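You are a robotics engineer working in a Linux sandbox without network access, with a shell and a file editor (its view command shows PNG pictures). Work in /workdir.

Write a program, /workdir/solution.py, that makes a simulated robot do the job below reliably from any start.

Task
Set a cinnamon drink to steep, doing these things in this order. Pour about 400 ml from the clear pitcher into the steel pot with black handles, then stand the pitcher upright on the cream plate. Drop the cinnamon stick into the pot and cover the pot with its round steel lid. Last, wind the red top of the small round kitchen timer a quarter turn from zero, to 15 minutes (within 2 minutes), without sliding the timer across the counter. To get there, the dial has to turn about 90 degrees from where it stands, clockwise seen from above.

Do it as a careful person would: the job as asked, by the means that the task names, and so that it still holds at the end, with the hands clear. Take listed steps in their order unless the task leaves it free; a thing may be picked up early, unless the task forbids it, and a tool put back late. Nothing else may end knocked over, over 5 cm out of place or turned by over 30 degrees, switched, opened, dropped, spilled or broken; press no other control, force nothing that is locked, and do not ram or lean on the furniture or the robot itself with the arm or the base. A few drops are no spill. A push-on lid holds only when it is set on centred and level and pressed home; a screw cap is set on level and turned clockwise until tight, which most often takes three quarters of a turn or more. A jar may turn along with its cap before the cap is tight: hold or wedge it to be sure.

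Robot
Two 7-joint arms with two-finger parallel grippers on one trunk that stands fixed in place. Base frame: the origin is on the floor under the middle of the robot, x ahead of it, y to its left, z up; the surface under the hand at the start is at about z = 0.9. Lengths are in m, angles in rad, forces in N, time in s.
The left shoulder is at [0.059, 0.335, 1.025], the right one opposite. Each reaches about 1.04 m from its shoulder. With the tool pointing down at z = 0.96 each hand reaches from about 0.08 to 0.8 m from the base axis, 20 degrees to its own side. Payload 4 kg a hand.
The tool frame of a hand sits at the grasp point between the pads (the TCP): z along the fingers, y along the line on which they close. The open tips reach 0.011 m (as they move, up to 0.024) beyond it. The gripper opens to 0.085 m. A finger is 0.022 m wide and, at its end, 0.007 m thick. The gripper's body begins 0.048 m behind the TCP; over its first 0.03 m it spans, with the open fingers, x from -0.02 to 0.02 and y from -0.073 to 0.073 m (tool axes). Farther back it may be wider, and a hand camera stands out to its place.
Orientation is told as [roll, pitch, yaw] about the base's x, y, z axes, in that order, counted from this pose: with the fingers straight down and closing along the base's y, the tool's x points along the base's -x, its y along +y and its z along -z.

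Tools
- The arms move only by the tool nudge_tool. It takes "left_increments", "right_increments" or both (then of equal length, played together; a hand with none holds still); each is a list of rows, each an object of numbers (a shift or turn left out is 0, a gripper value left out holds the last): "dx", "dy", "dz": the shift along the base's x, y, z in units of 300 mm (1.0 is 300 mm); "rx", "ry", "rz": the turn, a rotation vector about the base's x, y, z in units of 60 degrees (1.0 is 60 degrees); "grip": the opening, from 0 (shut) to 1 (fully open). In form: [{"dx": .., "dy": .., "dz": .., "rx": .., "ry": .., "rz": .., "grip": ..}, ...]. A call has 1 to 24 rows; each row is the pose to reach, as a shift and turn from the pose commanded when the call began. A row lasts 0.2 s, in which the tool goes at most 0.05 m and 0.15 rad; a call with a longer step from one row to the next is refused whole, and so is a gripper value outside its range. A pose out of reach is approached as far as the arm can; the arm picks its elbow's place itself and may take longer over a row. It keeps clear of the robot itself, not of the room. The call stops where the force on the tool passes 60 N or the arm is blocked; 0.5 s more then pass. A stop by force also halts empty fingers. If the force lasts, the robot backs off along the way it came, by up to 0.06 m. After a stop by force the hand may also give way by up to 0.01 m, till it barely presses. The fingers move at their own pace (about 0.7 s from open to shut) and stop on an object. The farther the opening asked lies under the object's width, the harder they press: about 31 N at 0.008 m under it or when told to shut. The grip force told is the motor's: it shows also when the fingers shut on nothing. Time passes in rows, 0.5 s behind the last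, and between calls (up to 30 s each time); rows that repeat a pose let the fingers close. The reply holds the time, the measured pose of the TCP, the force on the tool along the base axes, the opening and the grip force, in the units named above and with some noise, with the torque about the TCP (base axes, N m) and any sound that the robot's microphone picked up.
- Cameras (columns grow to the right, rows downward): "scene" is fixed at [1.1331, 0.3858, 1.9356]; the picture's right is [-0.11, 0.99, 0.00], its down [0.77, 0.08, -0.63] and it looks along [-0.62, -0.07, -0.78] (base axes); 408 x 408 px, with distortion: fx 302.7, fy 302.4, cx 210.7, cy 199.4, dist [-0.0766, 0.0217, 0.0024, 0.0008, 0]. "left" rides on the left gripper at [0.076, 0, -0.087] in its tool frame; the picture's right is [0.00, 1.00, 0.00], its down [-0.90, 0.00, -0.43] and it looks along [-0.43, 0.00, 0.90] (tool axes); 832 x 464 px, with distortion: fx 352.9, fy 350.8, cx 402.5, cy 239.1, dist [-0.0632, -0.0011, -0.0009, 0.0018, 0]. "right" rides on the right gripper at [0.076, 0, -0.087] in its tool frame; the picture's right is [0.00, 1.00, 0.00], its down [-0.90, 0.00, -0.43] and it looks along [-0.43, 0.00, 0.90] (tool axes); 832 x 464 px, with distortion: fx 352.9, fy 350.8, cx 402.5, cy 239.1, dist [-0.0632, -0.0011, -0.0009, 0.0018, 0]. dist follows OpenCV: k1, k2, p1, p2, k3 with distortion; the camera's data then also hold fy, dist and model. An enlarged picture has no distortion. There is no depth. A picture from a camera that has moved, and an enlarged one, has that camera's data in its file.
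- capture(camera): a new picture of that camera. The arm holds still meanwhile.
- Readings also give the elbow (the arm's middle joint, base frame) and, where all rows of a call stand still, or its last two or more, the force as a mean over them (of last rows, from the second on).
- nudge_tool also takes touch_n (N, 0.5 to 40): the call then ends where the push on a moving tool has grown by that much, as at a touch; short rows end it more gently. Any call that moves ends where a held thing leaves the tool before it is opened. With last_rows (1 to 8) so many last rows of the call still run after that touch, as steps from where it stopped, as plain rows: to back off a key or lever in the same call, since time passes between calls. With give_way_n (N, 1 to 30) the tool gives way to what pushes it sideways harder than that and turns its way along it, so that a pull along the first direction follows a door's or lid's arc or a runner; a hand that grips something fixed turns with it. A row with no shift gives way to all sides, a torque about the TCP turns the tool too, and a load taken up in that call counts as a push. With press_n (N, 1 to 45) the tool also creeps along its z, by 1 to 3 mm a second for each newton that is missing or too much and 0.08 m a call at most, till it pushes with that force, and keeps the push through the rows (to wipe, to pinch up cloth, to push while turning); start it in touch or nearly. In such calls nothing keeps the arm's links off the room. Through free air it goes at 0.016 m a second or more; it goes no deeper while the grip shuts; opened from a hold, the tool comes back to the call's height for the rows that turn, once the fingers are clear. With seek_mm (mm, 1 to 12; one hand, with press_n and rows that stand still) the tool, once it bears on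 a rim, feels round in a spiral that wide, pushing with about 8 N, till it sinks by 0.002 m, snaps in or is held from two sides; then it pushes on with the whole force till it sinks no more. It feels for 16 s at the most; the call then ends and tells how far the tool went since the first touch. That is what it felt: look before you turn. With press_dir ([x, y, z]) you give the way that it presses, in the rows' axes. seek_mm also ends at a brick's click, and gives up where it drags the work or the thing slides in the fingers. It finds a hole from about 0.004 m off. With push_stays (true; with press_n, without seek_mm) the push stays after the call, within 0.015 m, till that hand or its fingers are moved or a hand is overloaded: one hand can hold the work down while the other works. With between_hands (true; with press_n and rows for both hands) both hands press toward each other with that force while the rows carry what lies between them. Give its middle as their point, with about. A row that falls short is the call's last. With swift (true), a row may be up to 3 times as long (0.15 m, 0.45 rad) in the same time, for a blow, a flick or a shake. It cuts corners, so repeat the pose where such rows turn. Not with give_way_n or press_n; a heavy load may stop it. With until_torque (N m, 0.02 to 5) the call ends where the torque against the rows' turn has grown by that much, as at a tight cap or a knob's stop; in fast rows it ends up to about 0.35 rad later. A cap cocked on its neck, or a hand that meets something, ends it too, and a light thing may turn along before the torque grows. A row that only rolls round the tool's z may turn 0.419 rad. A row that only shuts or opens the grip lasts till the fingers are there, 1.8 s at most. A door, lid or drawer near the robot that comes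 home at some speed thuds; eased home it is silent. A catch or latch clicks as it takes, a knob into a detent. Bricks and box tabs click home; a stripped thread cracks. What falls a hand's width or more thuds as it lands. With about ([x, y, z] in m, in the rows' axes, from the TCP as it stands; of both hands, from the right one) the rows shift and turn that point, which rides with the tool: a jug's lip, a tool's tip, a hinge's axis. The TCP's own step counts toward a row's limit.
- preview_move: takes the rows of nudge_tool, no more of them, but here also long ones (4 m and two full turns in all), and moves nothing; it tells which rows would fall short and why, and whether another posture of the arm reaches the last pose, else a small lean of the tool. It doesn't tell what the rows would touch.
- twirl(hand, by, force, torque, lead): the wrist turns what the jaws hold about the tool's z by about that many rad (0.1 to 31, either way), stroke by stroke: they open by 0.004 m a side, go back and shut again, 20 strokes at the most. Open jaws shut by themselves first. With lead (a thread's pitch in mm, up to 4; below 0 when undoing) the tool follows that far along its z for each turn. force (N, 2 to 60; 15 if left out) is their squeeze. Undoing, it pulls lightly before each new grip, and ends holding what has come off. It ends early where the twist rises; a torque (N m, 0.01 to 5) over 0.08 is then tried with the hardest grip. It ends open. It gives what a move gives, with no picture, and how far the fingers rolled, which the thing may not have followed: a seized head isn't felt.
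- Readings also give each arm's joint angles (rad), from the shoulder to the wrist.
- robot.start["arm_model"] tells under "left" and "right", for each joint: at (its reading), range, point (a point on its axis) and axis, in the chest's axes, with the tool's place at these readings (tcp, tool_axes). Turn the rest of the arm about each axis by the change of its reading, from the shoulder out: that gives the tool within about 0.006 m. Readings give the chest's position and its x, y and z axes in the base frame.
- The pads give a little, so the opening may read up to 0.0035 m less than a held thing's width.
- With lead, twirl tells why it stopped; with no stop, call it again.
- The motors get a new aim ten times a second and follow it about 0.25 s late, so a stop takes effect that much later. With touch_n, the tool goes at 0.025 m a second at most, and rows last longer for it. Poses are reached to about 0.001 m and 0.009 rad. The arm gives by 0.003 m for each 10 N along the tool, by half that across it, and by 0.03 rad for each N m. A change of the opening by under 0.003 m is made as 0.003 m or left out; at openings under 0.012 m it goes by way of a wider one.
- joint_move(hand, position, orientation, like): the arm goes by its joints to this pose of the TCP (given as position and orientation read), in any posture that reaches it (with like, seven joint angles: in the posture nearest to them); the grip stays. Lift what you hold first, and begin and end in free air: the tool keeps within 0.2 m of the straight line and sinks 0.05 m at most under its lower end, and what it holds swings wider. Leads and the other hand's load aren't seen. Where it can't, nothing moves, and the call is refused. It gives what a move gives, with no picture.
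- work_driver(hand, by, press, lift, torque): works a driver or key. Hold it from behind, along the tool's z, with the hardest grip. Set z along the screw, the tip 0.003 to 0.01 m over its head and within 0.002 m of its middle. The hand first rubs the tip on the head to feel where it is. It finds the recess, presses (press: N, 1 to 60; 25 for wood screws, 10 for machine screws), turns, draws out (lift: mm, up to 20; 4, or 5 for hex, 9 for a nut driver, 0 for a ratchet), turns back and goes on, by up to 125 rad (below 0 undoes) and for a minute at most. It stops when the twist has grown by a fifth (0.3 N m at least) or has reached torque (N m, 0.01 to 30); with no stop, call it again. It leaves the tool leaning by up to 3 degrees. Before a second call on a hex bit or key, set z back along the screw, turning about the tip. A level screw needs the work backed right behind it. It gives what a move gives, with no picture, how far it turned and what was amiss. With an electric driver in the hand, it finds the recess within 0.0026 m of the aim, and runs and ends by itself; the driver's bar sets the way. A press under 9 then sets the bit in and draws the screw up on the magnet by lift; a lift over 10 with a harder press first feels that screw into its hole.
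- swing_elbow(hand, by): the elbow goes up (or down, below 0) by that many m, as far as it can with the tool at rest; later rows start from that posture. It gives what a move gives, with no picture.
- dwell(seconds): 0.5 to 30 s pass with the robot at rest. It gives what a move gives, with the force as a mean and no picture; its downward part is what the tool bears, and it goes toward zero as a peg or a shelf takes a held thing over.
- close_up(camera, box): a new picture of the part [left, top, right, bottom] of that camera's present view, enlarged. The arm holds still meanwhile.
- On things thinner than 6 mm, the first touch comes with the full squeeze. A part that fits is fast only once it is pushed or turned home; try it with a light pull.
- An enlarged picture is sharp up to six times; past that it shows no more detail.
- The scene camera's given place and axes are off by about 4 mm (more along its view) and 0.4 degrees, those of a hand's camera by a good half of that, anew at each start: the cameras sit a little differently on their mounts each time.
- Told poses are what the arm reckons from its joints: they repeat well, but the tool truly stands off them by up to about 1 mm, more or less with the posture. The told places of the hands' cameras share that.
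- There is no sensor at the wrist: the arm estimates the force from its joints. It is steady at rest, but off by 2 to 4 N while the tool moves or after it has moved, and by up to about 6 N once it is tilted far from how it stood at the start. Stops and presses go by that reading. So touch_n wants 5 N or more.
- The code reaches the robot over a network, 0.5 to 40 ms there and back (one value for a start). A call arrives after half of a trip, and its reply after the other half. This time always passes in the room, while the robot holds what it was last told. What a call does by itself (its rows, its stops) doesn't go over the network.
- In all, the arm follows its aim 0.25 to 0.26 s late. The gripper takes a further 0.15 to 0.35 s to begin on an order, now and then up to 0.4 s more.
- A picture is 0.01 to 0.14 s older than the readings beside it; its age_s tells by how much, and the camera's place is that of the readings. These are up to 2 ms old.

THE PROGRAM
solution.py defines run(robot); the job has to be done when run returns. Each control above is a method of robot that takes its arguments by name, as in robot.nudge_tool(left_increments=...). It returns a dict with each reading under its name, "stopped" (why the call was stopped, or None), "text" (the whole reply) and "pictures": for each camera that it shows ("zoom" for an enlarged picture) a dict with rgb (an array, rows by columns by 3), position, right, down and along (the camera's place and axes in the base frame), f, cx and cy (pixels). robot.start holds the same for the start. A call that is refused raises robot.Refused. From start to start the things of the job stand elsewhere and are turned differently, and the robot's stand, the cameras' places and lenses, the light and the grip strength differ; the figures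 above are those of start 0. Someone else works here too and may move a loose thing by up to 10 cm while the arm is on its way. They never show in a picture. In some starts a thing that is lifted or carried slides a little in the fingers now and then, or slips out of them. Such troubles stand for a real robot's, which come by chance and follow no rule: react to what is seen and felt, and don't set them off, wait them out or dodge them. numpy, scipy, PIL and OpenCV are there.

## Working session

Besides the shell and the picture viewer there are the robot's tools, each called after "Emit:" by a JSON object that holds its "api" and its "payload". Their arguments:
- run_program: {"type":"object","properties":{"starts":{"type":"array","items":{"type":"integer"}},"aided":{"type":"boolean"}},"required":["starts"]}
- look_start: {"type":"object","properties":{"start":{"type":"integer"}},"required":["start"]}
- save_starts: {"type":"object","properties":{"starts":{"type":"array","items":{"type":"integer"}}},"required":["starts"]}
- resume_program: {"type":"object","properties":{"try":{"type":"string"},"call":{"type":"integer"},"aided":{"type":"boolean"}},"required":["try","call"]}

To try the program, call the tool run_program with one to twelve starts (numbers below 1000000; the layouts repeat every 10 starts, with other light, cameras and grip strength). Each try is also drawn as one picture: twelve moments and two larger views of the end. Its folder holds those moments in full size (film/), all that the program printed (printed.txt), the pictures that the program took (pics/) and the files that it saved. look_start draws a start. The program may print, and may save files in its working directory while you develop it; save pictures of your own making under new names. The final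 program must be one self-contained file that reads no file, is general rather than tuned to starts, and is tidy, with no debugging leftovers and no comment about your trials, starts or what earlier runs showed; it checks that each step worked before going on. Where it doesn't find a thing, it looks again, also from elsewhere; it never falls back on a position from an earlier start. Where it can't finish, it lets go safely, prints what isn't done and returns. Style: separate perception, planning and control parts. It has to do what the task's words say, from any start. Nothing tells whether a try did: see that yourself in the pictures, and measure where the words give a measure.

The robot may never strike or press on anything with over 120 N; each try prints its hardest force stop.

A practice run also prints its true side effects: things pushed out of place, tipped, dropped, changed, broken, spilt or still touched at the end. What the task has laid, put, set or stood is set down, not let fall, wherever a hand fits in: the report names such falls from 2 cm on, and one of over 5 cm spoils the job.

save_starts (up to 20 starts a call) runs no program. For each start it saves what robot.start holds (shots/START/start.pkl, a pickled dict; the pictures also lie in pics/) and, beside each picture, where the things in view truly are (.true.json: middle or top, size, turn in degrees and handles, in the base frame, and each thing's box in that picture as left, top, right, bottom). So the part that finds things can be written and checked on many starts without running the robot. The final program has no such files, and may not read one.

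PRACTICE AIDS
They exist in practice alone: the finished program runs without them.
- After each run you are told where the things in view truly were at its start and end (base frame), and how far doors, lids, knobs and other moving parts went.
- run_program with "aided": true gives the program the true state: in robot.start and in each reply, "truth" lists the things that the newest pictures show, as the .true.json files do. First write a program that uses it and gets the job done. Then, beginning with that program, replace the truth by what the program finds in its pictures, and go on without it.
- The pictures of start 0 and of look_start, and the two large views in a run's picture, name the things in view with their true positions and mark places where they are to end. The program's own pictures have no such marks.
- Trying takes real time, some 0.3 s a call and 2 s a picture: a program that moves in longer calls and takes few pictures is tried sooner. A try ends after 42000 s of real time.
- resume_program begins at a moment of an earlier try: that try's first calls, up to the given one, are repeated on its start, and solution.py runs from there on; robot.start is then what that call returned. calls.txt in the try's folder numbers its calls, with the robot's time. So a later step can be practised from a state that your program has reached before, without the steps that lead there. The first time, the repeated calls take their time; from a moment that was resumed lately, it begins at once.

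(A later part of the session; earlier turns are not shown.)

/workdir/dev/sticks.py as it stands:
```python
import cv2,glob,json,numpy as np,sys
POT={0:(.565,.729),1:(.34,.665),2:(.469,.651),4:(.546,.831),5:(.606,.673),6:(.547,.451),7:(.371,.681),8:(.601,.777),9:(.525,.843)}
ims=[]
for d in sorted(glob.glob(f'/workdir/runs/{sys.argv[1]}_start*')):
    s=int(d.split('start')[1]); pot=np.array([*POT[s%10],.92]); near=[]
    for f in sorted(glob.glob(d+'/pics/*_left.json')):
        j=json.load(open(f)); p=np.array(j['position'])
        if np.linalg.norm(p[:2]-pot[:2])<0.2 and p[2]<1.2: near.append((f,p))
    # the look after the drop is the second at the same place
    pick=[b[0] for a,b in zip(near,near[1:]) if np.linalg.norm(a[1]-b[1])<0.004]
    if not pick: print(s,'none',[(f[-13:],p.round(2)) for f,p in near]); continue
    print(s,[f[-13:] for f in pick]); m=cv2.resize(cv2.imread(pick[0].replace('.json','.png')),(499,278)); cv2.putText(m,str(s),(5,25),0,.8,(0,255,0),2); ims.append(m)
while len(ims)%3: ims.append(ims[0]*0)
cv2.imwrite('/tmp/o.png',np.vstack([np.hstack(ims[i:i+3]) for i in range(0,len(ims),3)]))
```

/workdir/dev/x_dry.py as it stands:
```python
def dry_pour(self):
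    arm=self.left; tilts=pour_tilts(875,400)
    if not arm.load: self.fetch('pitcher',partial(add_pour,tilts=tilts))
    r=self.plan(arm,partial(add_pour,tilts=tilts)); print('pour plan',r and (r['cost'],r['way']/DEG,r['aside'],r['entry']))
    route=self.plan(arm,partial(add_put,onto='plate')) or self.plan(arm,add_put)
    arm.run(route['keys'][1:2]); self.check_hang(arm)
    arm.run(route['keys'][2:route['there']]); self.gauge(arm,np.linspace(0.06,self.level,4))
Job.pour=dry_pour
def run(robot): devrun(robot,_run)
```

```bash
cd /workdir && cat src/50_job.py
```

```text
# ======================================================================================
# The job
# ======================================================================================

TRIES = 4
MOVED, MOST_SLIDE = 0.01, 0.022
AMOUNT, LEAST_AMOUNT = 400, 355
QUARTER_TURN, DIAL_TOLERANCE = 92.5 * DEG, 7 * DEG


class Worker:
    """Both arms and the cameras, with what they know of the room: finds things and moves them about."""

    def __init__(self, robot):
        self.arms = {side: Arm(robot, side) for side in ("left", "right")}
        self.left, self.right = self.arms.values()
        self.eyes = Eyes(robot, self.arms)
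        self.room = Room(wall_y=0.84)
        self.level = None
        self.lost = set()

    def other(self, arm):
        return self.right if arm is self.left else self.left

    # --- Getting about ---

    def plan(self, arm, *adders):
        """The best route with the legs of these planning functions, or None."""
        search = Search(arm.chain, arm.q, arm.aim, self.room, self.other(arm).balls())
        if arm.load:
            search.hold(arm.load, arm.grip)
        for add in adders:
            add(search)
        return search.best()

    def go(self, arm, add, pace=None):
        """Plan a route and follow it to its end; tells whether there was one."""
        route = self.plan(arm, add)
        if route:
            arm.run(route["keys"][1:], pace)
        return bool(route)

    def travel(self, arm, pose):
        return self.go(arm, lambda search: search.travel(pose))

    def rest(self, arm):
        """Bring an empty hand to its place of rest, by way of a lookout if need be."""
        pose = rest_pose(arm.chain, arm.side)
        for place in (*LOOKOUTS[arm.side], None):
            if self.travel(arm, pose) or place is None:
                return
            self.travel(arm, lookout(arm.chain, *place))

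    def recover(self):
        """After a trouble: note what has left the hands, and get them into free air."""
        for arm in self.arms.values():
            if arm.load and not arm.holds(arm.load):
                self.room.things[arm.load] = landing(self.room, arm.load, arm.load_pose)
                self.lost.add(arm.load)
                arm.load = None
            if not arm.load and arm.squeeze > 1.5:
                arm.set_opening(arm.opening + 0.025)
            if arm.aim[2, 3] < 1.18:
                self.go(arm, add_back_off, GENTLE)

    # --- Looking ---

    def look_around(self, lookouts):
        """Views of the whole counter; a loaded hand only makes way for the other cameras."""
        views = []
        for arm in self.arms.values():
            if arm.load:
                self.travel(arm, aside_pose(arm.chain, arm.aim))
            else:
                self.rest(arm)
        for arm in (self.right, self.left):
            if not arm.load:
                for place in lookouts[arm.side]:
                    if self.travel(arm, lookout(arm.chain, *place)):
                        views.append(self.eyes.take(arm.side))
                self.rest(arm)
            views.append(self.eyes.take(arm.side))
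        return views + [self.eyes.take("scene")]

    def side_views(self, arm, centre, radius, hide_load=True):
        return [self.eyes.enlarge(name, centre, radius, hide_load) for name in (self.other(arm).side, "scene")]

    def see_hang(self, arm, levels, slides):
        """The grip by which the pitcher hangs and the level of its drink, or None."""
        views = self.side_views(arm, (arm.load_pose @ shift(z=0.07))[:3, 3], 0.16, hide_load=False)
        return fit_held_pitcher(views, arm.pose, arm.grip, levels, slides)

    def confirm(self, arm, name):
        """Look at a thing and note where it is now; tells whether a route made for it still holds."""
        old = self.room.things[name]
        looks = drink_looks(self.level) if name == "pitcher" else [LOOKS[name]]
        views = [self.eyes.take(arm.side)]
        new = None if arm.load or name == "pitcher" else track(views, looks, old)
        if new is None:
            views += self.side_views(arm, np.array([old.x, old.y, old.z + 0.06]), 0.23)
            new = track(views, looks, old)
        holds = new is not None and np.linalg.norm(new.xy - old.xy) < MOVED
        for lookouts in (LOOKOUTS, MORE_LOOKOUTS):
            if new is None:
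                views = self.look_around(lookouts)
                new = track(views, looks, old) or first_of(find(views, look, SEARCH_AREA) for look in looks)
        if new is None:
            raise Trouble(f"the {name} is nowhere to be seen")
        if name == "stick":
            new.yaw = old.yaw + wrap(2 * (new.yaw - old.yaw)) / 2
            holds = holds and abs(new.yaw - old.yaw) < 12 * DEG
        elif name in HANDLES and (name in self.lost or not holds):
            new.yaw = handle_yaw(views, name, new)
        if not (holds and arm.load):
            self.room.things[name] = new
        self.lost.discard(name)
        return holds

    # --- Handling ---

    def come_to(self, arm, name, route):
        """Follow a route till the hand hovers over a thing; tells whether that is still there."""
        arm.run(route["keys"][1:route["over"]], opening=WIDE[name])
        if not self.confirm(arm, name):
            return False
        if abs(arm.opening - WIDE[name]) > 0.005:
            arm.set_opening(WIDE[name])
        return True

    def close_on(self, arm, name, grip):
        goal = self.room.things[name].pose @ grip
        arm.feel(goal @ shift(z=-0.65 * HOVER[name]), goal, force=10, step=0.005)
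        if np.linalg.norm(arm.aim[:3, 3] - goal[:3, 3]) > 0.008:
            raise Trouble(f"the hand met something on its way to the {name}")
        arm.close(name)

    def take_up(self, arm, name, onward):
        """Lift a thing by a grip with which the legs of `onward` can follow; tells whether there is one."""
        if name in self.lost:
            self.confirm(arm, name)
        for _ in range(TRIES):
            route = first_of(self.plan(arm, partial(add_pick, name=name, leans=leans), onward) for leans in LEANS[name])
            if route is None:
                return False
            if self.come_to(arm, name, route):
                self.close_on(arm, name, route["grip"])
                arm.load, arm.grip = name, inverse(self.room.things[name].pose) @ arm.aim
                arm.move(shift(z=LIFT) @ arm.aim)
                return True
        raise Trouble(f"the {name} does not stay where it is")

    def fetch(self, name, onward):
        """Get a thing into the left hand; what is out of its reach, the right hand first lays nearer."""
        for arm in self.arms.values():
            if arm.load:
                self.set_aside(arm)
        self.rest(self.right)
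        if self.take_up(self.left, name, onward):
            return
        self.rest(self.left)
        if not self.take_up(self.right, name, add_put):
            raise Trouble(f"there is no way to take the {name}")
        self.set_aside(self.right)
        self.rest(self.right)
        if not self.take_up(self.left, name, onward):
            raise Trouble(f"there is no way to carry the {name} where it belongs")

    def bring(self, name, add, target):
        """Carry a thing along the legs of `add` to just before its target; gives the route."""
        for _ in range(TRIES):
            route = self.left.load == name and self.plan(self.left, add)
            if not route:
                self.fetch(name, add)
                continue
            self.left.run(route["keys"][1:2])
            if name == "pitcher":
                self.check_hang(self.left)
            self.left.run(route["keys"][2:route["there"]])
            if self.confirm(self.left, target):
                return route
        raise Trouble(f"there is no way to bring the {name} to the {target}")

    def check_hang(self, arm):
        """The pitcher's thin wall can slide far without the fingers telling. If it has, set it down."""
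        found = self.see_hang(arm, [self.level], (0, 0.02, 0.04))
        if found and found[0][2, 3] - arm.grip[2, 3] > MOST_SLIDE:
            arm.grip = found[0]
            self.set_aside(arm)
            self.lost.add("pitcher")
            raise Trouble("the pitcher has slid in the hand")

    def set_down(self, arm, route, seek_over=np.inf):
        """Lower the load till it bears, let go and draw back. If it bears more than `seek_over`
        above its spot, the hand first feels round for the seat."""
        name, put = arm.load, route["put"]
        if not any(arm.feel(*shift(z=heights) @ put, force=7, step=0.002) for heights in ([0.008, -0.014], [-0.05])):
            raise Trouble(f"nothing bore the {name}")
        if arm.pose[2, 3] - put[2, 3] > seek_over:
            arm.seek(0.006, 9)
        drift = shift(*(arm.aim - put)[:2, 3])
        self.room.things[name] = Thing(*route["spot"] + drift[:3, 3], route["put_yaw"])
        arm.let_go()
        arm.move(withdrawn(arm.chain, drift @ put, name, route["ease"]), pace=STEADY)

    def set_aside(self, arm):
        route = self.plan(arm, add_put)
        if route is None:
            raise Trouble(f"there is no place to set the {arm.load} down")
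        arm.run(route["keys"][1:route["there"]])
        self.set_down(arm, route)


class Job(Worker):
    """The steps. Each goes on from wherever a trouble has left it, and ends with a check."""

    def __init__(self, robot):
        super().__init__(robot)
        self.full_volume = None
        self.lag = 0.0
        self.pointer, self.wound = None, 0.0

    def survey(self):
        views, self.eyes.first = self.eyes.first, []
        if views:
            for arm in (self.right, self.left):
                arm.move(shift(z=max(1.22 - arm.aim[2, 3], 0)) @ arm.aim, pace=BRISK)
            self.right.take_posture(lookout(self.right.chain, 0.42, 10, 1.28, 0, 25))
            self.left.take_posture(rest_pose(self.left.chain, "left"))
        else:
            views = self.look_around(MORE_LOOKOUTS)
        self.room, self.level = read_room(views + self.look_around(LOOKOUTS), list(self.eyes.cameras.values()))
        self.full_volume = volume_under(self.level)
        self.see_scale(self.right)

    # --- The drink ---

    def pour(self):
        for _ in range(TRIES):
            volume = volume_under(self.level)
            if self.full_volume - volume > LEAST_AMOUNT:
                return
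            self.pour_down_to(volume, max(self.full_volume - AMOUNT, 0))
        raise Trouble("too little has come out of the pitcher")

    def pour_down_to(self, volume, rest):
        """One pour that is to leave so many millilitres, and a look at what it did leave."""
        arm = self.left
        tilts = pour_tilts(volume, volume - rest) + self.lag
        route = self.bring("pitcher", partial(add_pour, tilts=tilts), "pot")
        poses = pour_poses(self.room.things["pot"], route, tilts)
        arm.move(poses[-1], pace=STEADY)
        if not self.confirm(arm, "pot"):
            return
        self.level = level_of(rest)
        try:
            arm.nudge(poses)
        except Trouble:
            if not arm.holds("pitcher"):
                raise
            arm.move(poses[-1], pace=STEADY)
        arm.move(route["gate"], pace=STEADY)
        route = self.plan(arm, partial(add_put, onto="plate")) or self.plan(arm, add_put)
        if route:
            arm.run(route["keys"][1:route["there"]])
            self.gauge(arm, np.linspace(self.level - 0.012, level_of(volume), 4))
            self.lag += tilt_that_keeps(rest) - tilt_that_keeps(volume_under(self.level))

    def gauge(self, arm, levels):
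        """Note how much the pitcher in the hand holds, once the drink is calm enough to tell."""
        for _ in range(3):
            found = self.see_hang(arm, levels, (0,))
            if found:
                self.level = found[1]
                print(f"The pitcher has given about {self.full_volume - volume_under(self.level):.0f} ml")
                return
            arm.dwell(1)

    def stand_pitcher(self):
        if self.left.load or not self.stands_on("pitcher", "plate", 0.035):
            self.set_down(self.left, self.bring("pitcher", partial(add_put, onto="plate"), "plate"))
            if not self.stands_on("pitcher", "plate", 0.035):
                raise Trouble("the pitcher does not stand on the plate")

    def stands_on(self, name, onto, slack):
        """Whether a thing that was last near another is seen there, within some slack."""
        def off():
            return np.linalg.norm(self.room.things[name].xy - self.room.things[onto].xy)

        if off() < 0.1:
            self.confirm(self.left, name)
        return off() < slack

    # --- The stick and the lid ---

    def drop_stick(self):
        arm = self.left
        if arm.load or not self.stick_is_in():
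            route = self.bring("stick", add_drop, "pot")
            over = arm.aim
            if arm.feel(route["drop"], force=10, step=0.005):
                raise Trouble("the stick met something on its way into the pot")
            self.room.things["stick"] = landing(self.room, "stick", arm.load_pose)
            self.lost.add("stick")
            arm.let_go()
            arm.move(over, pace=STEADY)
            if not self.stick_is_in():
                raise Trouble("the stick has missed the pot")
        del self.room.things["stick"]

    def stick_is_in(self):
        """Whether a stick that left the hand over the pot is in it. The drink may hide it there,
        so it also counts if the stick lies nowhere else."""
        def off(stick):
            return np.linalg.norm(stick.xy - self.room.things["pot"].xy)

        if off(self.room.things["stick"]) > POT_RADIUS + 0.03:
            return False
        self.confirm(self.left, "pot")
        if stick_in_pot(self.eyes.take("left"), self.room.things["pot"]):
            return True
        stick = find(self.look_around(LOOKOUTS), LOOKS["stick"], SEARCH_AREA)
        return stick is None or off(stick) < POT_RADIUS

    def cover_pot(self):
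        self.room.wall_y = max(self.room.wall_y, self.room.things["pot"].y + LID_RADIUS + 0.025)
        for attempt in range(TRIES):
            route = self.bring("lid", partial(add_put, onto="pot"), "pot")
            self.set_down(self.left, route, seek_over=-np.inf if attempt else LID_FLANGE / 3)
            if self.lid_is_home():
                return
        if not self.stands_on("lid", "pot", 0.008):
            raise Trouble("the lid does not sit on the pot")
        print("The lid covers the pot, but its edge may ride on the rim")

    def lid_is_home(self):
        """Whether the lid that the hand has just left lies level in the pot's mouth. One that
        rides on the rim slopes toward the pot's middle, which tells where to set it next."""
        lid, slope = fit_lid([self.eyes.take("left")], self.room.things["lid"])
        if lid is None:
            self.lost.add("lid")
            return False
        self.room.things["lid"], pot = lid, self.room.things["pot"]
        if lid.z + LID_RADIUS * np.linalg.norm(slope) < seat(self.room, "pot")[2] + LID_FLANGE / 3:
            return True
        downhill = slope / np.linalg.norm(slope)
        pot.x, pot.y = pot.xy + downhill * max(2 * LID_PLAY - (pot.xy - lid.xy) @ downhill, 0)
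        return False

    # --- The timer ---

    def wind_timer(self):
        for _ in range(TRIES):
            if abs(QUARTER_TURN - self.wound) < DIAL_TOLERANCE:
                return
            self.turn_dial(QUARTER_TURN - self.wound)
        raise Trouble("the dial does not stand at 15 minutes")

    def turn_dial(self, angle):
        """Turn the dial clockwise with the fingertips, pressing so that the timer's base stays put."""
        wind = partial(add_wind, angle=angle)
        arm = self.right
        if not self.plan(arm, wind):
            self.rest(self.left)
            arm = self.right if self.plan(arm, wind) else self.left
            self.rest(self.other(arm))
        if self.pointer is None:
            self.see_scale(arm)
        route = self.plan(arm, wind)
        if route is None:
            raise Trouble("there is no way to the timer")
        before, self.pointer = self.pointer, None
        if not self.come_to(arm, "timer", route):
            return
        top = self.room.things["timer"].pose @ route["grip"]
        if not arm.feel(shift(z=0.015) @ top, shift(z=-0.012) @ top, force=6, step=0.003):
            raise Trouble("the fingers did not meet the dial")
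        try:
            arm.press_and_turn(angle, 30)
        finally:
            self.wound -= turn_between(top, arm.pose)[2]
        view = self.see_scale(arm)
        timer = self.room.things["timer"]
        if view:
            if before is not None and np.linalg.norm(timer.xy - top[:2, 3]) < 2 * MOVED:
                self.wound += wrap(self.pointer - before)
            self.wound = read_dial(view, timer, self.pointer, self.wound) or self.wound

    def see_scale(self, arm):
        """Look at the timer from one side after another till its pointer shows, and note the
        pointer's bearing; gives that view, or None."""
        bearings = all_round(12)
        while len(bearings):
            costs = np.abs(wrap(bearings - self.room.things["timer"].yaw))
            route = self.plan(arm, partial(add_dial_look, bearings=bearings, costs=costs))
            if route is None:
                break
            arm.run(route["keys"][1:], opening=FULL_OPENING)
            if not self.confirm(arm, "timer"):
                bearings = bearings[1:] if len(bearings) < 12 else all_round(11)
                continue
            timer = self.room.things["timer"]
            view = self.eyes.enlarge(arm.side, (timer.pose @ shift(z=0.035))[:3, 3], 0.045)
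            self.pointer = find_pointer(view, timer)
            if self.pointer is not None:
                timer.yaw = self.pointer
                return view
            bearings = bearings[np.abs(wrap(bearings - route["bearing"])) > 50 * DEG]
        return None

    # --- The whole ---

    def clear_hands(self):
        for arm in self.arms.values():
            if arm.load:
                self.set_aside(arm)
            self.rest(arm)


def see_through(robot, job, step):
    """Try a step till it is done; tells whether it is."""
    for attempt in range(TRIES):
        try:
            if attempt:
                job.recover()
            step()
            return True
        except (Trouble, robot.Refused, ValueError) as trouble:
            print(f"Trouble: {trouble}")
    return False


def run(robot):
    job = Job(robot)
    steps = [("find the things", job.survey), ("pour the drink", job.pour),
             ("stand the pitcher on the plate", job.stand_pitcher), ("drop the stick in", job.drop_stick),
             ("cover the pot", job.cover_pot), ("wind the timer", job.wind_timer)]
    while steps and see_through(robot, job, steps[0][1]):
        print(f"Done: {steps.pop(0)[0]}")
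    if steps:
        see_through(robot, job, job.recover)
    see_through(robot, job, job.clear_hands)
    for words, _ in steps:
        print(f"Not done: {words}")
```

```bash
cd /workdir && cat src/10_common.py && grep -n "stick_in_pot" -A22 src/20_perception.py && grep -n "LEAN_SHARE" -B3 -A8 src/30_planning.py && cat dev/sticks.py dev/hook.py dev/x_dry.py
```

```text
"""Set a cinnamon drink to steep.

Pour 400 ml from the pitcher into the pot, stand the pitcher on the plate, put the
cinnamon stick into the pot, cover the pot and wind the timer to 15 minutes.

The file has four parts: perception (pictures to places), planning (places to arm
routes), control (routes to robot calls) and the job, which ties them together.
Lengths are in m and angles in rad; a pose is a 4x4 matrix in the base frame.
"""
from dataclasses import dataclass, field
from functools import partial

import cv2
import numpy as np
from scipy.ndimage import maximum_filter1d, median_filter
from scipy.optimize import brentq, least_squares
from scipy.spatial.transform import Rotation

# ======================================================================================
# The things and the hand
# ======================================================================================

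COUNTER_Z = 0.9

PITCHER_HEIGHT = 0.2
PITCHER_FLOOR = 0.004
PITCHER_FOOT_RADIUS, PITCHER_RIM_RADIUS = 0.050, 0.055
PITCHER_WALL = 0.0024
PITCHER_HANDLE_REACH = 0.085

POT_RADIUS, POT_HEIGHT = 0.1055, 0.108
PLATE_RADIUS, PLATE_HEIGHT, PLATE_FLOOR = 0.100, 0.018, 0.004
LID_RADIUS, LID_EDGE, LID_FLANGE, LID_PLAY = 0.106, 0.007, 0.005, 0.0015
KNOB_RADIUS, KNOB_HEIGHT = 0.014, 0.0345
STICK_LENGTH, STICK_WIDTH, STICK_HEIGHT = 0.080, 0.016, 0.010
TIMER_RADIUS, TIMER_HEIGHT = 0.031, 0.062

FULL_OPENING = 0.085
FINGER_REACH = 0.024
DEG = np.pi / 180


class Trouble(Exception):
    """A step did not go as it should."""


def first_of(results):
    """The first of some results that is not None, or else None."""
    return next(filter(None, results), None)


# ======================================================================================
# Geometry
# ======================================================================================

def wrap(angle):
    return (angle + np.pi) % (2 * np.pi) - np.pi


def turn(x=0.0, y=0.0, z=0.0):
    """Poses that only turn, by rotation vectors whose parts may be arrays."""
    vectors = np.stack(np.broadcast_arrays(x, y, z), -1).astype(float)
    poses = np.tile(np.eye(4), vectors.shape[:-1] + (1, 1))
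    matrices = Rotation.from_rotvec(vectors.reshape(-1, 3)).as_matrix()
    poses[..., :3, :3] = matrices.reshape(vectors.shape[:-1] + (3, 3))
    return poses


def shift(x=0.0, y=0.0, z=0.0):
    """Poses that only shift, by amounts that may be arrays."""
    vectors = np.stack(np.broadcast_arrays(x, y, z), -1)
    poses = np.tile(np.eye(4), vectors.shape[:-1] + (1, 1))
    poses[..., :3, 3] = vectors
    return poses


def inverse(pose):
    return np.linalg.inv(pose)


def carry(pose, points):
    """Points (..., n, 3) given in the frame of a pose, in the frame outside it."""
    return points @ np.swapaxes(pose[..., :3, :3], -1, -2) + pose[..., None, :3, 3]


def rotation_vector(matrices):
    vectors = Rotation.from_matrix(matrices[..., :3, :3].reshape(-1, 3, 3)).as_rotvec()
    return vectors.reshape(matrices.shape[:-2] + (3,))


def turn_between(a, b):
    """The rotation vector, in base axes, that takes pose a to pose b."""
    return rotation_vector(b[..., :3, :3] @ np.swapaxes(a[..., :3, :3], -1, -2))


def ring(radius, height, angles):
    angles = np.asarray(angles, float)
    return np.stack(np.broadcast_arrays(radius * np.cos(angles), radius * np.sin(angles), height), -1)


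def all_round(count):
    return np.arange(count) * 2 * np.pi / count


def heading(vector):
    return np.arctan2(vector[..., 1], vector[..., 0])


DOWN = turn(x=np.pi)


@dataclass
class Thing:
    """Where a thing stands: the middle of its foot and the way its handle or length points."""
    x: float
    y: float
    z: float = COUNTER_Z
    yaw: float = 0.0

    @property
    def xy(self):
        return np.array([self.x, self.y])

    @property
    def pose(self):
        return shift(self.x, self.y, self.z) @ turn(z=self.yaw)


@dataclass
class Room:
    """What is known of the counter: the things on it, the wall beside it and places to stand things."""
    things: dict = field(default_factory=dict)
    wall_y: float = np.inf
    spots: np.ndarray = None


def pitcher_radius(height):
    """The outer radius of the pitcher at a height over its foot."""
    return PITCHER_FOOT_RADIUS + (PITCHER_RIM_RADIUS - PITCHER_FOOT_RADIUS) * height / PITCHER_HEIGHT


def volume_under(level, tilt=0.0):
    """Millilitres under a surface that meets the pitcher's lower wall at the given level."""
    heights = PITCHER_FLOOR + (np.arange(200) + 0.5) / 200 * (level - PITCHER_FLOOR)
    radii = pitcher_radius(heights) - PITCHER_WALL
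    edge = pitcher_radius(level) - PITCHER_WALL - (level - heights) / np.tan(max(tilt, 1e-6))
    cut = np.clip(edge / radii, -1, 1)
    areas = radii ** 2 * (np.arccos(cut) - cut * np.sqrt(1 - cut ** 2))
    return 1e6 * areas.mean() * (level - PITCHER_FLOOR)


def level_of(volume):
    """The level at which so many millilitres stand in the upright pitcher."""
    return brentq(lambda level: volume_under(level) - max(volume, 5), PITCHER_FLOOR + 1e-4, 0.3)


def tilt_that_keeps(volume):
    """The tilt at which the pitcher holds just this many millilitres."""
    return brentq(lambda tilt: volume_under(PITCHER_HEIGHT, tilt) - max(volume, 5), 1e-3, 88.5 * DEG)


427:def stick_in_pot(view, pot):
428-    """Whether something of the stick's colour and size lies in the pot."""
429-    points = grid(around(pot, POT_RADIUS), pot.z + 0.018, 0.002)
430-    colours, seen = view.at_points(points)
431-    at_rim = view.eye + (points - view.eye) * (view.eye[2] - pot.z - POT_HEIGHT) / (view.eye[2] - points[..., 2:])
432-    for places in (points, at_rim):
433-        seen &= np.linalg.norm(places[..., :2] - pot.xy, axis=-1) < POT_RADIUS - 0.008
434-    return (seen & (tint(colours)[..., 0] > 0.1)).sum() * 0.002 ** 2 > 0.1 * STICK_LENGTH * STICK_WIDTH
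435-
436-
437-# --- The timer's scale ----------------------------------------------------------------
438-
439-def timer_band(view, timer, radius, heights, reach):
440-    """Bearings on the camera's side of the timer, and the colours and sight on a band there."""
441-    bearings = heading(view.eye[:2] - timer.xy) + np.arange(-reach, reach, 0.5 * DEG)
442-    points = ring(radius, np.linspace(*heights, 8)[:, None], bearings) + (timer.x, timer.y, timer.z)
443-    return bearings, *view.at_points(points)
444-
445-
446-def find_pointer(view, timer):
447-    """The bearing of the red pointer on the timer's base, or None if this view doesn't show it."""
448-    bearings, colours, seen = timer_band(view, timer, TIMER_RADIUS, (0.026, 0.031), 66 * DEG)
449-    redness = np.convolve((seen * tint(colours)[..., 0]).mean(0), np.ones(5) / 5, "same")
```

```bash
cd /workdir && cat dev/x_rub.py; ls runs | tail -50
```

```text
Arm.feel=Arm.feel.__closure__[0].cell_contents if callable(Arm.feel.__closure__[0].cell_contents) else Arm.feel
Arm.rub=Arm.rub.__closure__[0].cell_contents if callable(Arm.rub.__closure__[0].cell_contents) else Arm.rub
def run(robot):
    np.set_printoptions(precision=4,suppress=True,legacy='1.25')
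    class R:
        def __getattr__(s,k): return getattr(robot,k)
    r=R(); r.start={**pickle.load(open(f'/workdir/runs/{SRC}/log.pkl','rb'))['start'],**robot.start}
    L=Arm(r,'left'); L.load='lid'; L.grip=np.eye(4); JOB.append(type('J',(),dict(arms={'left':L}))())
    def see():
        T={t['name']:t for t in robot.capture(camera='scene')['truth']}; return T['steel pot lid'],T['steel pot']
    out=[]; top=L.aim.copy()
    for off,ang,reach in TESTS:
        lid,pot=see(); d=np.array(pot['centre'][:2])-lid['centre'][:2]+off*np.array([np.cos(ang*DEG),np.sin(ang*DEG)])
        put=shift(*d,1.023-lid['centre'][2])@L.aim
        L.move(shift(z=0.012)@put)
        L.feel(shift(z=-0.014)@put,force=7,step=0.002); z0=L.pose[2,3]-put[2,3]; l0,_=see()
        L.rub(reach,8); l1,p1=see()
        out.append(f"off {off*1e3:.0f} ang {ang} reach {reach*1e3:.0f}: bears {z0*1e3:.1f} lid z {l0['centre'][2]} tilt {l0['tilt']} -> z {l1['centre'][2]} tilt {l1['tilt']} {l1['foot_top_z']} hand {(L.pose[2,3]-put[2,3])*1e3:.1f} off {1e3*np.hypot(*(np.array(l1['centre'])-p1['centre'])[:2]):.1f} pot moved {1e3*np.hypot(*(np.array(pot['centre'])-p1['centre'])[:2]):.1f} turned {p1['yaw']-pot['yaw']}")
        L.move(shift(z=0.025)@L.aim)
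    print('\n'.join(out))
026_start28
027_start28
028_start20
028_start21
028_start24
028_start25
029_start45
029_start48
029_start49
030_start48
030_start49
030_start50
030_start52
030_start54
030_start55
030_start58
030_start59
031_start59
032_start101
032_start60
032_start62
032_start64
032_start65
032_start68
032_start69
032_start77
032_start78
033_start111
033_start70
033_start72
033_start74
033_start75
033_start79
033_start80
033_start82
033_start88
033_start89
033_start98
034_start200
034_start201
034_start202
034_start204
034_start205
034_start206
034_start207
034_start208
034_start209
034_start218
035_start70
036_start72
```

```bash
cd /workdir && ls runs | tail -5; for d in runs/035* runs/036* runs/037* ; do echo $d; cat $d/printed.txt | cut -c1-220; done; cat dev/hook.py dev/x_dry.py dev/sticks.py; grep -n "LEAN_SHARE" -B3 -A8 src/*.py
```

```text
034_start208
034_start209
034_start218
035_start70
036_start72
runs/035_start70
off 4 ang 0 reach 6: bears 3.1 lid z 1.026 tilt 2 -> z 1.023 tilt 0 [1.003, 1.042] hand -1.9 off 2.0 pot moved 3.2 turned 2.0
off 4 ang 90 reach 6: bears -4.7 lid z 1.026 tilt 2 -> z 1.023 tilt 0 [1.003, 1.042] hand -10.1 off 1.0 pot moved 2.2 turned 1.0
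off 4 ang 180 reach 6: bears -2.8 lid z 1.026 tilt 2 -> z 1.022 tilt 0 [1.003, 1.042] hand -5.9 off 2.0 pot moved 4.1 turned 2.0
off 4 ang 270 reach 6: bears -2.6 lid z 1.027 tilt 1 -> z 1.022 tilt 0 [1.003, 1.042] hand -7.0 off 1.4 pot moved 5.1 turned 1.0
off 6 ang 45 reach 6: bears -3.4 lid z 1.026 tilt 2 -> z 1.022 tilt 0 [1.003, 1.042] hand -7.1 off 1.4 pot moved 6.7 turned 3.0
off 6 ang 135 reach 6: bears -2.0 lid z 1.028 tilt 0 -> z 1.022 tilt 0 [1.003, 1.042] hand -7.1 off 1.0 pot moved 4.5 turned 1.0
off 6 ang 225 reach 6: bears -1.6 lid z 1.027 tilt 1 -> z 1.026 tilt 3 [0.999, 1.054] hand -1.9 off 12.8 pot moved 7.2 turned 1.0
off 6 ang 315 reach 6: bears -4.3 lid z 1.027 tilt 1 -> z 1.022 tilt 0 [1.003, 1.042] hand -9.2 off 2.2 pot moved 7.1 turned 1.0
off 9 ang 20 reach 6: bears -2.9 lid z 1.027 tilt 0 -> z 1.026 tilt 3 [0.999, 1.054] hand -3.8 off 15.3 pot moved 3.2 turned 3.0
off 9 ang 200 reach 6: bears -3.8 lid z 1.027 tilt 1 -> z 1.027 tilt 2 [1.002, 1.051] hand -3.6 off 14.6 pot moved 6.1 turned -357.0
off 9 ang 110 reach 10: bears -3.5 lid z 1.027 tilt 1 -> z 1.022 tilt 0 [1.003, 1.042] hand -8.5 off 2.0 pot moved 5.0 turned 0.0
off 9 ang 290 reach 10: bears -2.9 lid z 1.027 tilt 0 -> z 1.022 tilt 0 [1.003, 1.042] hand -8.1 off 2.2 pot moved 14.8 turned 3.0
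off 12 ang 160 reach 12: bears -3.0 lid z 1.027 tilt 0 -> z 1.022 tilt 0 [1.003, 1.042] hand -7.7 off 2.2 pot moved 6.3 turned 3.0
off 12 ang 340 reach 12: bears -5.0 lid z 1.028 tilt 0 -> z 1.022 tilt 0 [1.003, 1.042] hand -10.2 off 2.2 pot moved 18.4 turned 3.0
runs/036_start72
off 3 ang 10 reach 10: bears 2.5 lid z 1.026 tilt 2 -> z 1.022 tilt 0 [1.003, 1.042] hand -2.8 off 2.2 pot moved 7.8 turned 5.0
off 3 ang 190 reach 10: bears 0.8 lid z 1.027 tilt 1 -> z 1.022 tilt 0 [1.003, 1.042] hand -3.2 off 1.4 pot moved 3.0 turned 6.0
off 3 ang 100 reach 10: bears -0.9 lid z 1.025 tilt 2 -> z 1.022 tilt 0 [1.003, 1.042] hand -3.7 off 2.2 pot moved 3.2 turned 5.0
off 3 ang 280 reach 10: bears -0.3 lid z 1.025 tilt 2 -> z 1.022 tilt 0 [1.003, 1.042] hand -3.3 off 2.2 pot moved 7.2 turned 3.0
off 5 ang 55 reach 10: bears 0.7 lid z 1.026 tilt 2 -> z 1.022 tilt 0 [1.003, 1.042] hand -2.9 off 1.4 pot moved 6.1 turned 7.0
off 5 ang 235 reach 10: bears 0.2 lid z 1.026 tilt 2 -> z 1.026 tilt 2 [1.002, 1.05] hand 0.7 off 8.1 pot moved 3.2 turned 1.0
off 5 ang 145 reach 10: bears 0.0 lid z 1.026 tilt 2 -> z 1.023 tilt 0 [1.003, 1.042] hand -3.5 off 1.4 pot moved 1.0 turned 5.0
off 5 ang 325 reach 10: bears 1.3 lid z 1.027 tilt 0 -> z 1.022 tilt 0 [1.003, 1.042] hand -3.1 off 2.2 pot moved 10.6 turned 5.0
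off 7 ang 0 reach 10: bears 1.8 lid z 1.027 tilt 0 -> z 1.023 tilt 0 [1.003, 1.042] hand -3.0 off 2.2 pot moved 10.8 turned 4.0
off 7 ang 180 reach 10: bears 2.0 lid z 1.027 tilt 0 -> z 1.022 tilt 0 [1.003, 1.042] hand -3.1 off 2.2 pot moved 4.5 turned 5.0
off 7 ang 270 reach 10: bears 0.6 lid z 1.026 tilt 2 -> z 1.023 tilt 0 [1.003, 1.042] hand -2.9 off 2.2 pot moved 10.2 turned 3.0
off 7 ang 90 reach 10: bears 0.8 lid z 1.027 tilt 2 -> z 1.027 tilt 6 [0.993, 1.061] hand 0.9 off 23.2 pot moved 16.0 turned 4.0
off 7 ang 225 reach 10: bears 1.6 lid z 1.027 tilt 0 -> z 1.023 tilt 0 [1.003, 1.042] hand -2.7 off 1.4 pot moved 8.1 turned 5.0
off 7 ang 45 reach 10: bears 0.7 lid z 1.026 tilt 2 -> z 1.022 tilt 0 [1.003, 1.042] hand -3.3 off 2.2 pot moved 8.1 turned 6.0
off 9 ang 300 reach 10: bears 1.7 lid z 1.027 tilt 2 -> z 1.023 tilt 0 [1.003, 1.042] hand -2.9 off 2.8 pot moved 13.9 turned 3.0
off 9 ang 120 reach 10: bears 1.7 lid z 1.027 tilt 1 -> z 1.022 tilt 0 [1.003, 1.042] hand -3.1 off 1.0 pot moved 4.1 turned 3.0
runs/037*
import pickle, sys, time, copy
JOB=[]
REAL=[]; LOG=[]; TAG=['start']; TRUTH={}
class Proxy:
    def __init__(s,r): s._r=r; s.start=r.start; s.Refused=r.Refused; s.note(r.start)
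    def note(s,rep):
        for t in rep.get('truth') or []: TRUTH[t['name']]=dict(t,clock=rep.get('clock'))
    def __getattr__(s,k):
        f=getattr(s._r,k)
        def g(**kw):
            t0=time.time(); rep=f(**kw); s.note(rep); REAL.append((k,rep.get('clock'),round(time.time()-t0,1),TAG[0]))
            if rep.get('stopped') or 'sound' in rep['text'].lower() or 'thud' in rep['text'].lower() or 'out of reach' in rep['text']:
                print('   !!',k,rep.get('stopped'),[l for l in rep['text'].split('\n') if any(w in l.lower() for w in('sound','thud','click','reach'))])
            return rep
        return g
_ov=Eyes._view
def _lv(self,name,picture,hide_load=True):
    LOG.append(dict(tag=TAG[0],cam=name,pic=picture,hiding=[],hulls=[carry(a.load_pose,HULLS[a.load]) for a in self.arms.values() if a.load and hide_load],
        loads={s:(a.load,a.grip) for s,a in self.arms.items()},room={n:(t.x,t.y,t.z,t.yaw) for j in JOB for n,t in j.room.things.items()},level=JOB[0].level if JOB else None,
        truth=dict(TRUTH),clock=max(a.reply['clock'] for a in self.arms.values()),
        arms={s:(a.q,a.pose,a.opening) for s,a in self.arms.items()},cams={n:(c.offsets.copy(),c.wood.copy()) for n,c in self.cameras.items()}))
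    return _ov(self,name,picture,hide_load)
Eyes._view=_lv
def tag(t): TAG[0]=t
NAMES=dict(pitcher='plastic pitcher',pot='steel pot',plate='plastic plate',stick='cinnamon stick',lid='steel pot lid',timer='kitchen timer',dial='dial')
def tr(n):
    t=TRUTH.get(NAMES[n]); return t and (t['centre'],t.get('yaw',t.get('now')),t.get('tilt'),t.get('foot_top_z'))
def devrun(robot,body):
    sys.stdout=open('log.txt','w',buffering=1); np.set_printoptions(precision=4,suppress=True,linewidth=200,legacy='1.25')
    try: body(Proxy(robot))
    except Exception:
        import traceback; traceback.print_exc(file=sys.stdout)
    pickle.dump(dict(start=robot.start,log=LOG,real=REAL),open('log.pkl','wb'))
import os
def variant(name):
    for k in range(100):
        try: os.close(os.open(f'/tmp/variant_{name}_{k}',os.O_CREAT|os.O_EXCL)); return k
        except FileExistsError: pass

_ji=Job.__init__
def _jn(self,robot): _ji(self,robot); JOB.append(self)
Job.__init__=_jn
def now(): return max(a.reply['clock'] for a in JOB[0].arms.values())
def fmt(t): return t and '(%.4f %.4f %.3f y%.0f)'%(t.x,t.y,t.z,t.yaw/DEG)
def trace(cls,name,show=None):
    f=getattr(cls,name)
    def g(self,*a,**k):
        lab=name+' '+' '.join(x if isinstance(x,str) else x.side for x in a if isinstance(x,(str,Arm)))
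        old=TAG[0]; TAG[0]=lab; t0=now()
        try: r=f(self,*a,**k)
        finally: TAG[0]=old
        print('%6.1f-%6.1f %s'%(t0,now(),lab),show(self,r,*a,**k) if show else ''); return r
    setattr(cls,name,g)
trace(Worker,'confirm',lambda J,r,arm,n:f"{r} {fmt(J.room.things[n])} views{len(LOG)} true {tr(n)}")
trace(Worker,'come_to',lambda J,r,arm,n,ro:f"{r} lean {ro.get('lean',0)/DEG:.0f} ar {ro['around']/DEG:.0f} side {ro.get('side')} cost {ro['cost']:.2f}")
trace(Worker,'close_on',lambda J,r,arm,n,g:f"op {arm.opening} gf {arm.reading('grip_force')} F {arm.reading('contact_force')}")
trace(Arm,'rub')
trace(Worker,'bring',lambda J,r,*a:f"cost {r['cost']:.2f} zmax {r['keys'][:,2].max():.2f} "+' '.join(f'{k} {r[k]}' for k in('way','aside','entry','ease') if k in r))
trace(Worker,'look_around'); trace(Worker,'recover'); trace(Worker,'set_aside'); trace(Worker,'set_down')
trace(Arm,'feel',lambda A,r,*a,**k:f"touched {r} z-end {A.pose[2,3]-a[-1][2,3]:.4f} F {A.reading('contact_force')} op {A.opening}")
trace(Arm,'press_and_turn',lambda A,r,*a:f"{A.pose[:3,3]} F {A.reading('contact_force')} T {A.reading('ft_torque')} op {A.opening}")
trace(Job,'lid_is_home',lambda J,r:f"{r} lid {fmt(J.room.things['lid'])} pot {fmt(J.room.things['pot'])} true {tr('lid')} {tr('pot')}")
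trace(Job,'survey',lambda J,r:f"level {J.level:.4f} wall {J.room.wall_y:.3f} spots {len(J.room.spots)} "+' '.join(n+fmt(t) for n,t in J.room.things.items()))
trace(Job,'gauge',lambda J,r,arm,lv:f"level {J.level:.4f} poured {J.full_volume-volume_under(J.level):.0f} foot {arm.load_pose[:3,3]} up {arm.load_pose[:3,2]} true {tr('pitcher')}")
trace(Job,'stick_is_in',lambda J,r:f"{r} true {tr('stick')}")
trace(Job,'see_scale',lambda J,r,arm:f"{J.pointer and J.pointer/DEG} true {tr('timer')} {tr('dial')}")
trace(Job,'turn_dial',lambda J,r,a:f"asked {a/DEG:.1f} wound {J.wound/DEG:.1f} true {tr('dial')} {tr('timer')}")
_run=run
trace(Worker,'see_hang',lambda J,r,arm,*a:r and f"level {r[1]:.4f} slide {r[0][2,3]-arm.grip[2,3]:.4f} foot {(arm.pose@inverse(r[0]))[:3,3]} tilt {np.arccos((arm.pose@inverse(r[0]))[2,2])/DEG:.1f} views{len(LOG)} true {tr('pitcher')}")
def dry_pour(self):
    arm=self.left; tilts=pour_tilts(875,400)
    if not arm.load: self.fetch('pitcher',partial(add_pour,tilts=tilts))
    r=self.plan(arm,partial(add_pour,tilts=tilts)); print('pour plan',r and (r['cost'],r['way']/DEG,r['aside'],r['entry']))
    route=self.plan(arm,partial(add_put,onto='plate')) or self.plan(arm,add_put)
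    arm.run(route['keys'][1:2]); self.check_hang(arm)
    arm.run(route['keys'][2:route['there']]); self.gauge(arm,np.linspace(0.06,self.level,4))
Job.pour=dry_pour
def run(robot): devrun(robot,_run)
import cv2,glob,json,numpy as np,sys
POT={0:(.565,.729),1:(.34,.665),2:(.469,.651),4:(.546,.831),5:(.606,.673),6:(.547,.451),7:(.371,.681),8:(.601,.777),9:(.525,.843)}
ims=[]
for d in sorted(glob.glob(f'/workdir/runs/{sys.argv[1]}_start*')):
    s=int(d.split('start')[1]); pot=np.array([*POT[s%10],.92]); near=[]
    for f in sorted(glob.glob(d+'/pics/*_left.json')):
        j=json.load(open(f)); p=np.array(j['position'])
        if np.linalg.norm(p[:2]-pot[:2])<0.2 and p[2]<1.2: near.append((f,p))
    # the look after the drop is the second at the same place
    pick=[b[0] for a,b in zip(near,near[1:]) if np.linalg.norm(a[1]-b[1])<0.004]
    if not pick: print(s,'none',[(f[-13:],p.round(2)) for f,p in near]); continue
    print(s,[f[-13:] for f in pick]); m=cv2.resize(cv2.imread(pick[0].replace('.json','.png')),(499,278)); cv2.putText(m,str(s),(5,25),0,.8,(0,255,0),2); ims.append(m)
while len(ims)%3: ims.append(ims[0]*0)
cv2.imwrite('/tmp/o.png',np.vstack([np.hstack(ims[i:i+3]) for i in range(0,len(ims),3)]))
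src/35_routes.py-160-WEIR = 1.05e6
src/35_routes.py-161-# The held pitcher tilts a little farther than the hand. A leaning pinch is softer, and lets it
src/35_routes.py-162-# hang back by a share of the lean.
src/35_routes.py:163:SAG, LEAN_SHARE = 0.5 * DEG, 0.135
src/35_routes.py-164-
src/35_routes.py-165-
src/35_routes.py-166-def pour_tilts(volume, amount):
src/35_routes.py-167-    """The pitcher's tilt, row by row, that pours an amount in one full stream and cuts it off:
src/35_routes.py-168-    a thin trickle splashes more."""
src/35_routes.py-169-    table = np.arange(20, 89) * DEG
src/35_routes.py-170-    kept = [volume_under(PITCHER_HEIGHT, tilt) for tilt in table]
src/35_routes.py-171-    brink = tilt_that_keeps(volume)
--
src/35_routes.py-204-def pour_poses(pot, route, tilts):
src/35_routes.py-205-    """The tool's poses for a pour; while nothing flows, the pitcher keeps farther off the pot."""
src/35_routes.py-206-    rise = WAIT_RISE * (1 - (tilts - tilts[-1]) / WAIT_TILT).clip(0)
src/35_routes.py:207:    more = LEAN_SHARE * np.arccos(min(-route["grip"][2, 2], 1)) - SAG
src/35_routes.py-208-    return shift(z=rise) @ pour_pose(pot, route["grip"], route["way"], route["aside"], tilts + more)
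src/35_routes.py-209-
src/35_routes.py-210-
src/35_routes.py-211-def add_pour(search, tilts):
src/35_routes.py-212-    """Legs that bring the pitcher to the pot by way of a gate and tilt it as far as need be."""
src/35_routes.py-213-    def pose(tilt, rise=0.0):
src/35_routes.py-214-        return shift(z=rise) @ pour_pose(search.room.things["pot"], search["grip"], search["way"],
src/35_routes.py-215-                                         search["aside"], tilt)cat: 'runs/037*/printed.txt': No such file or directory
```

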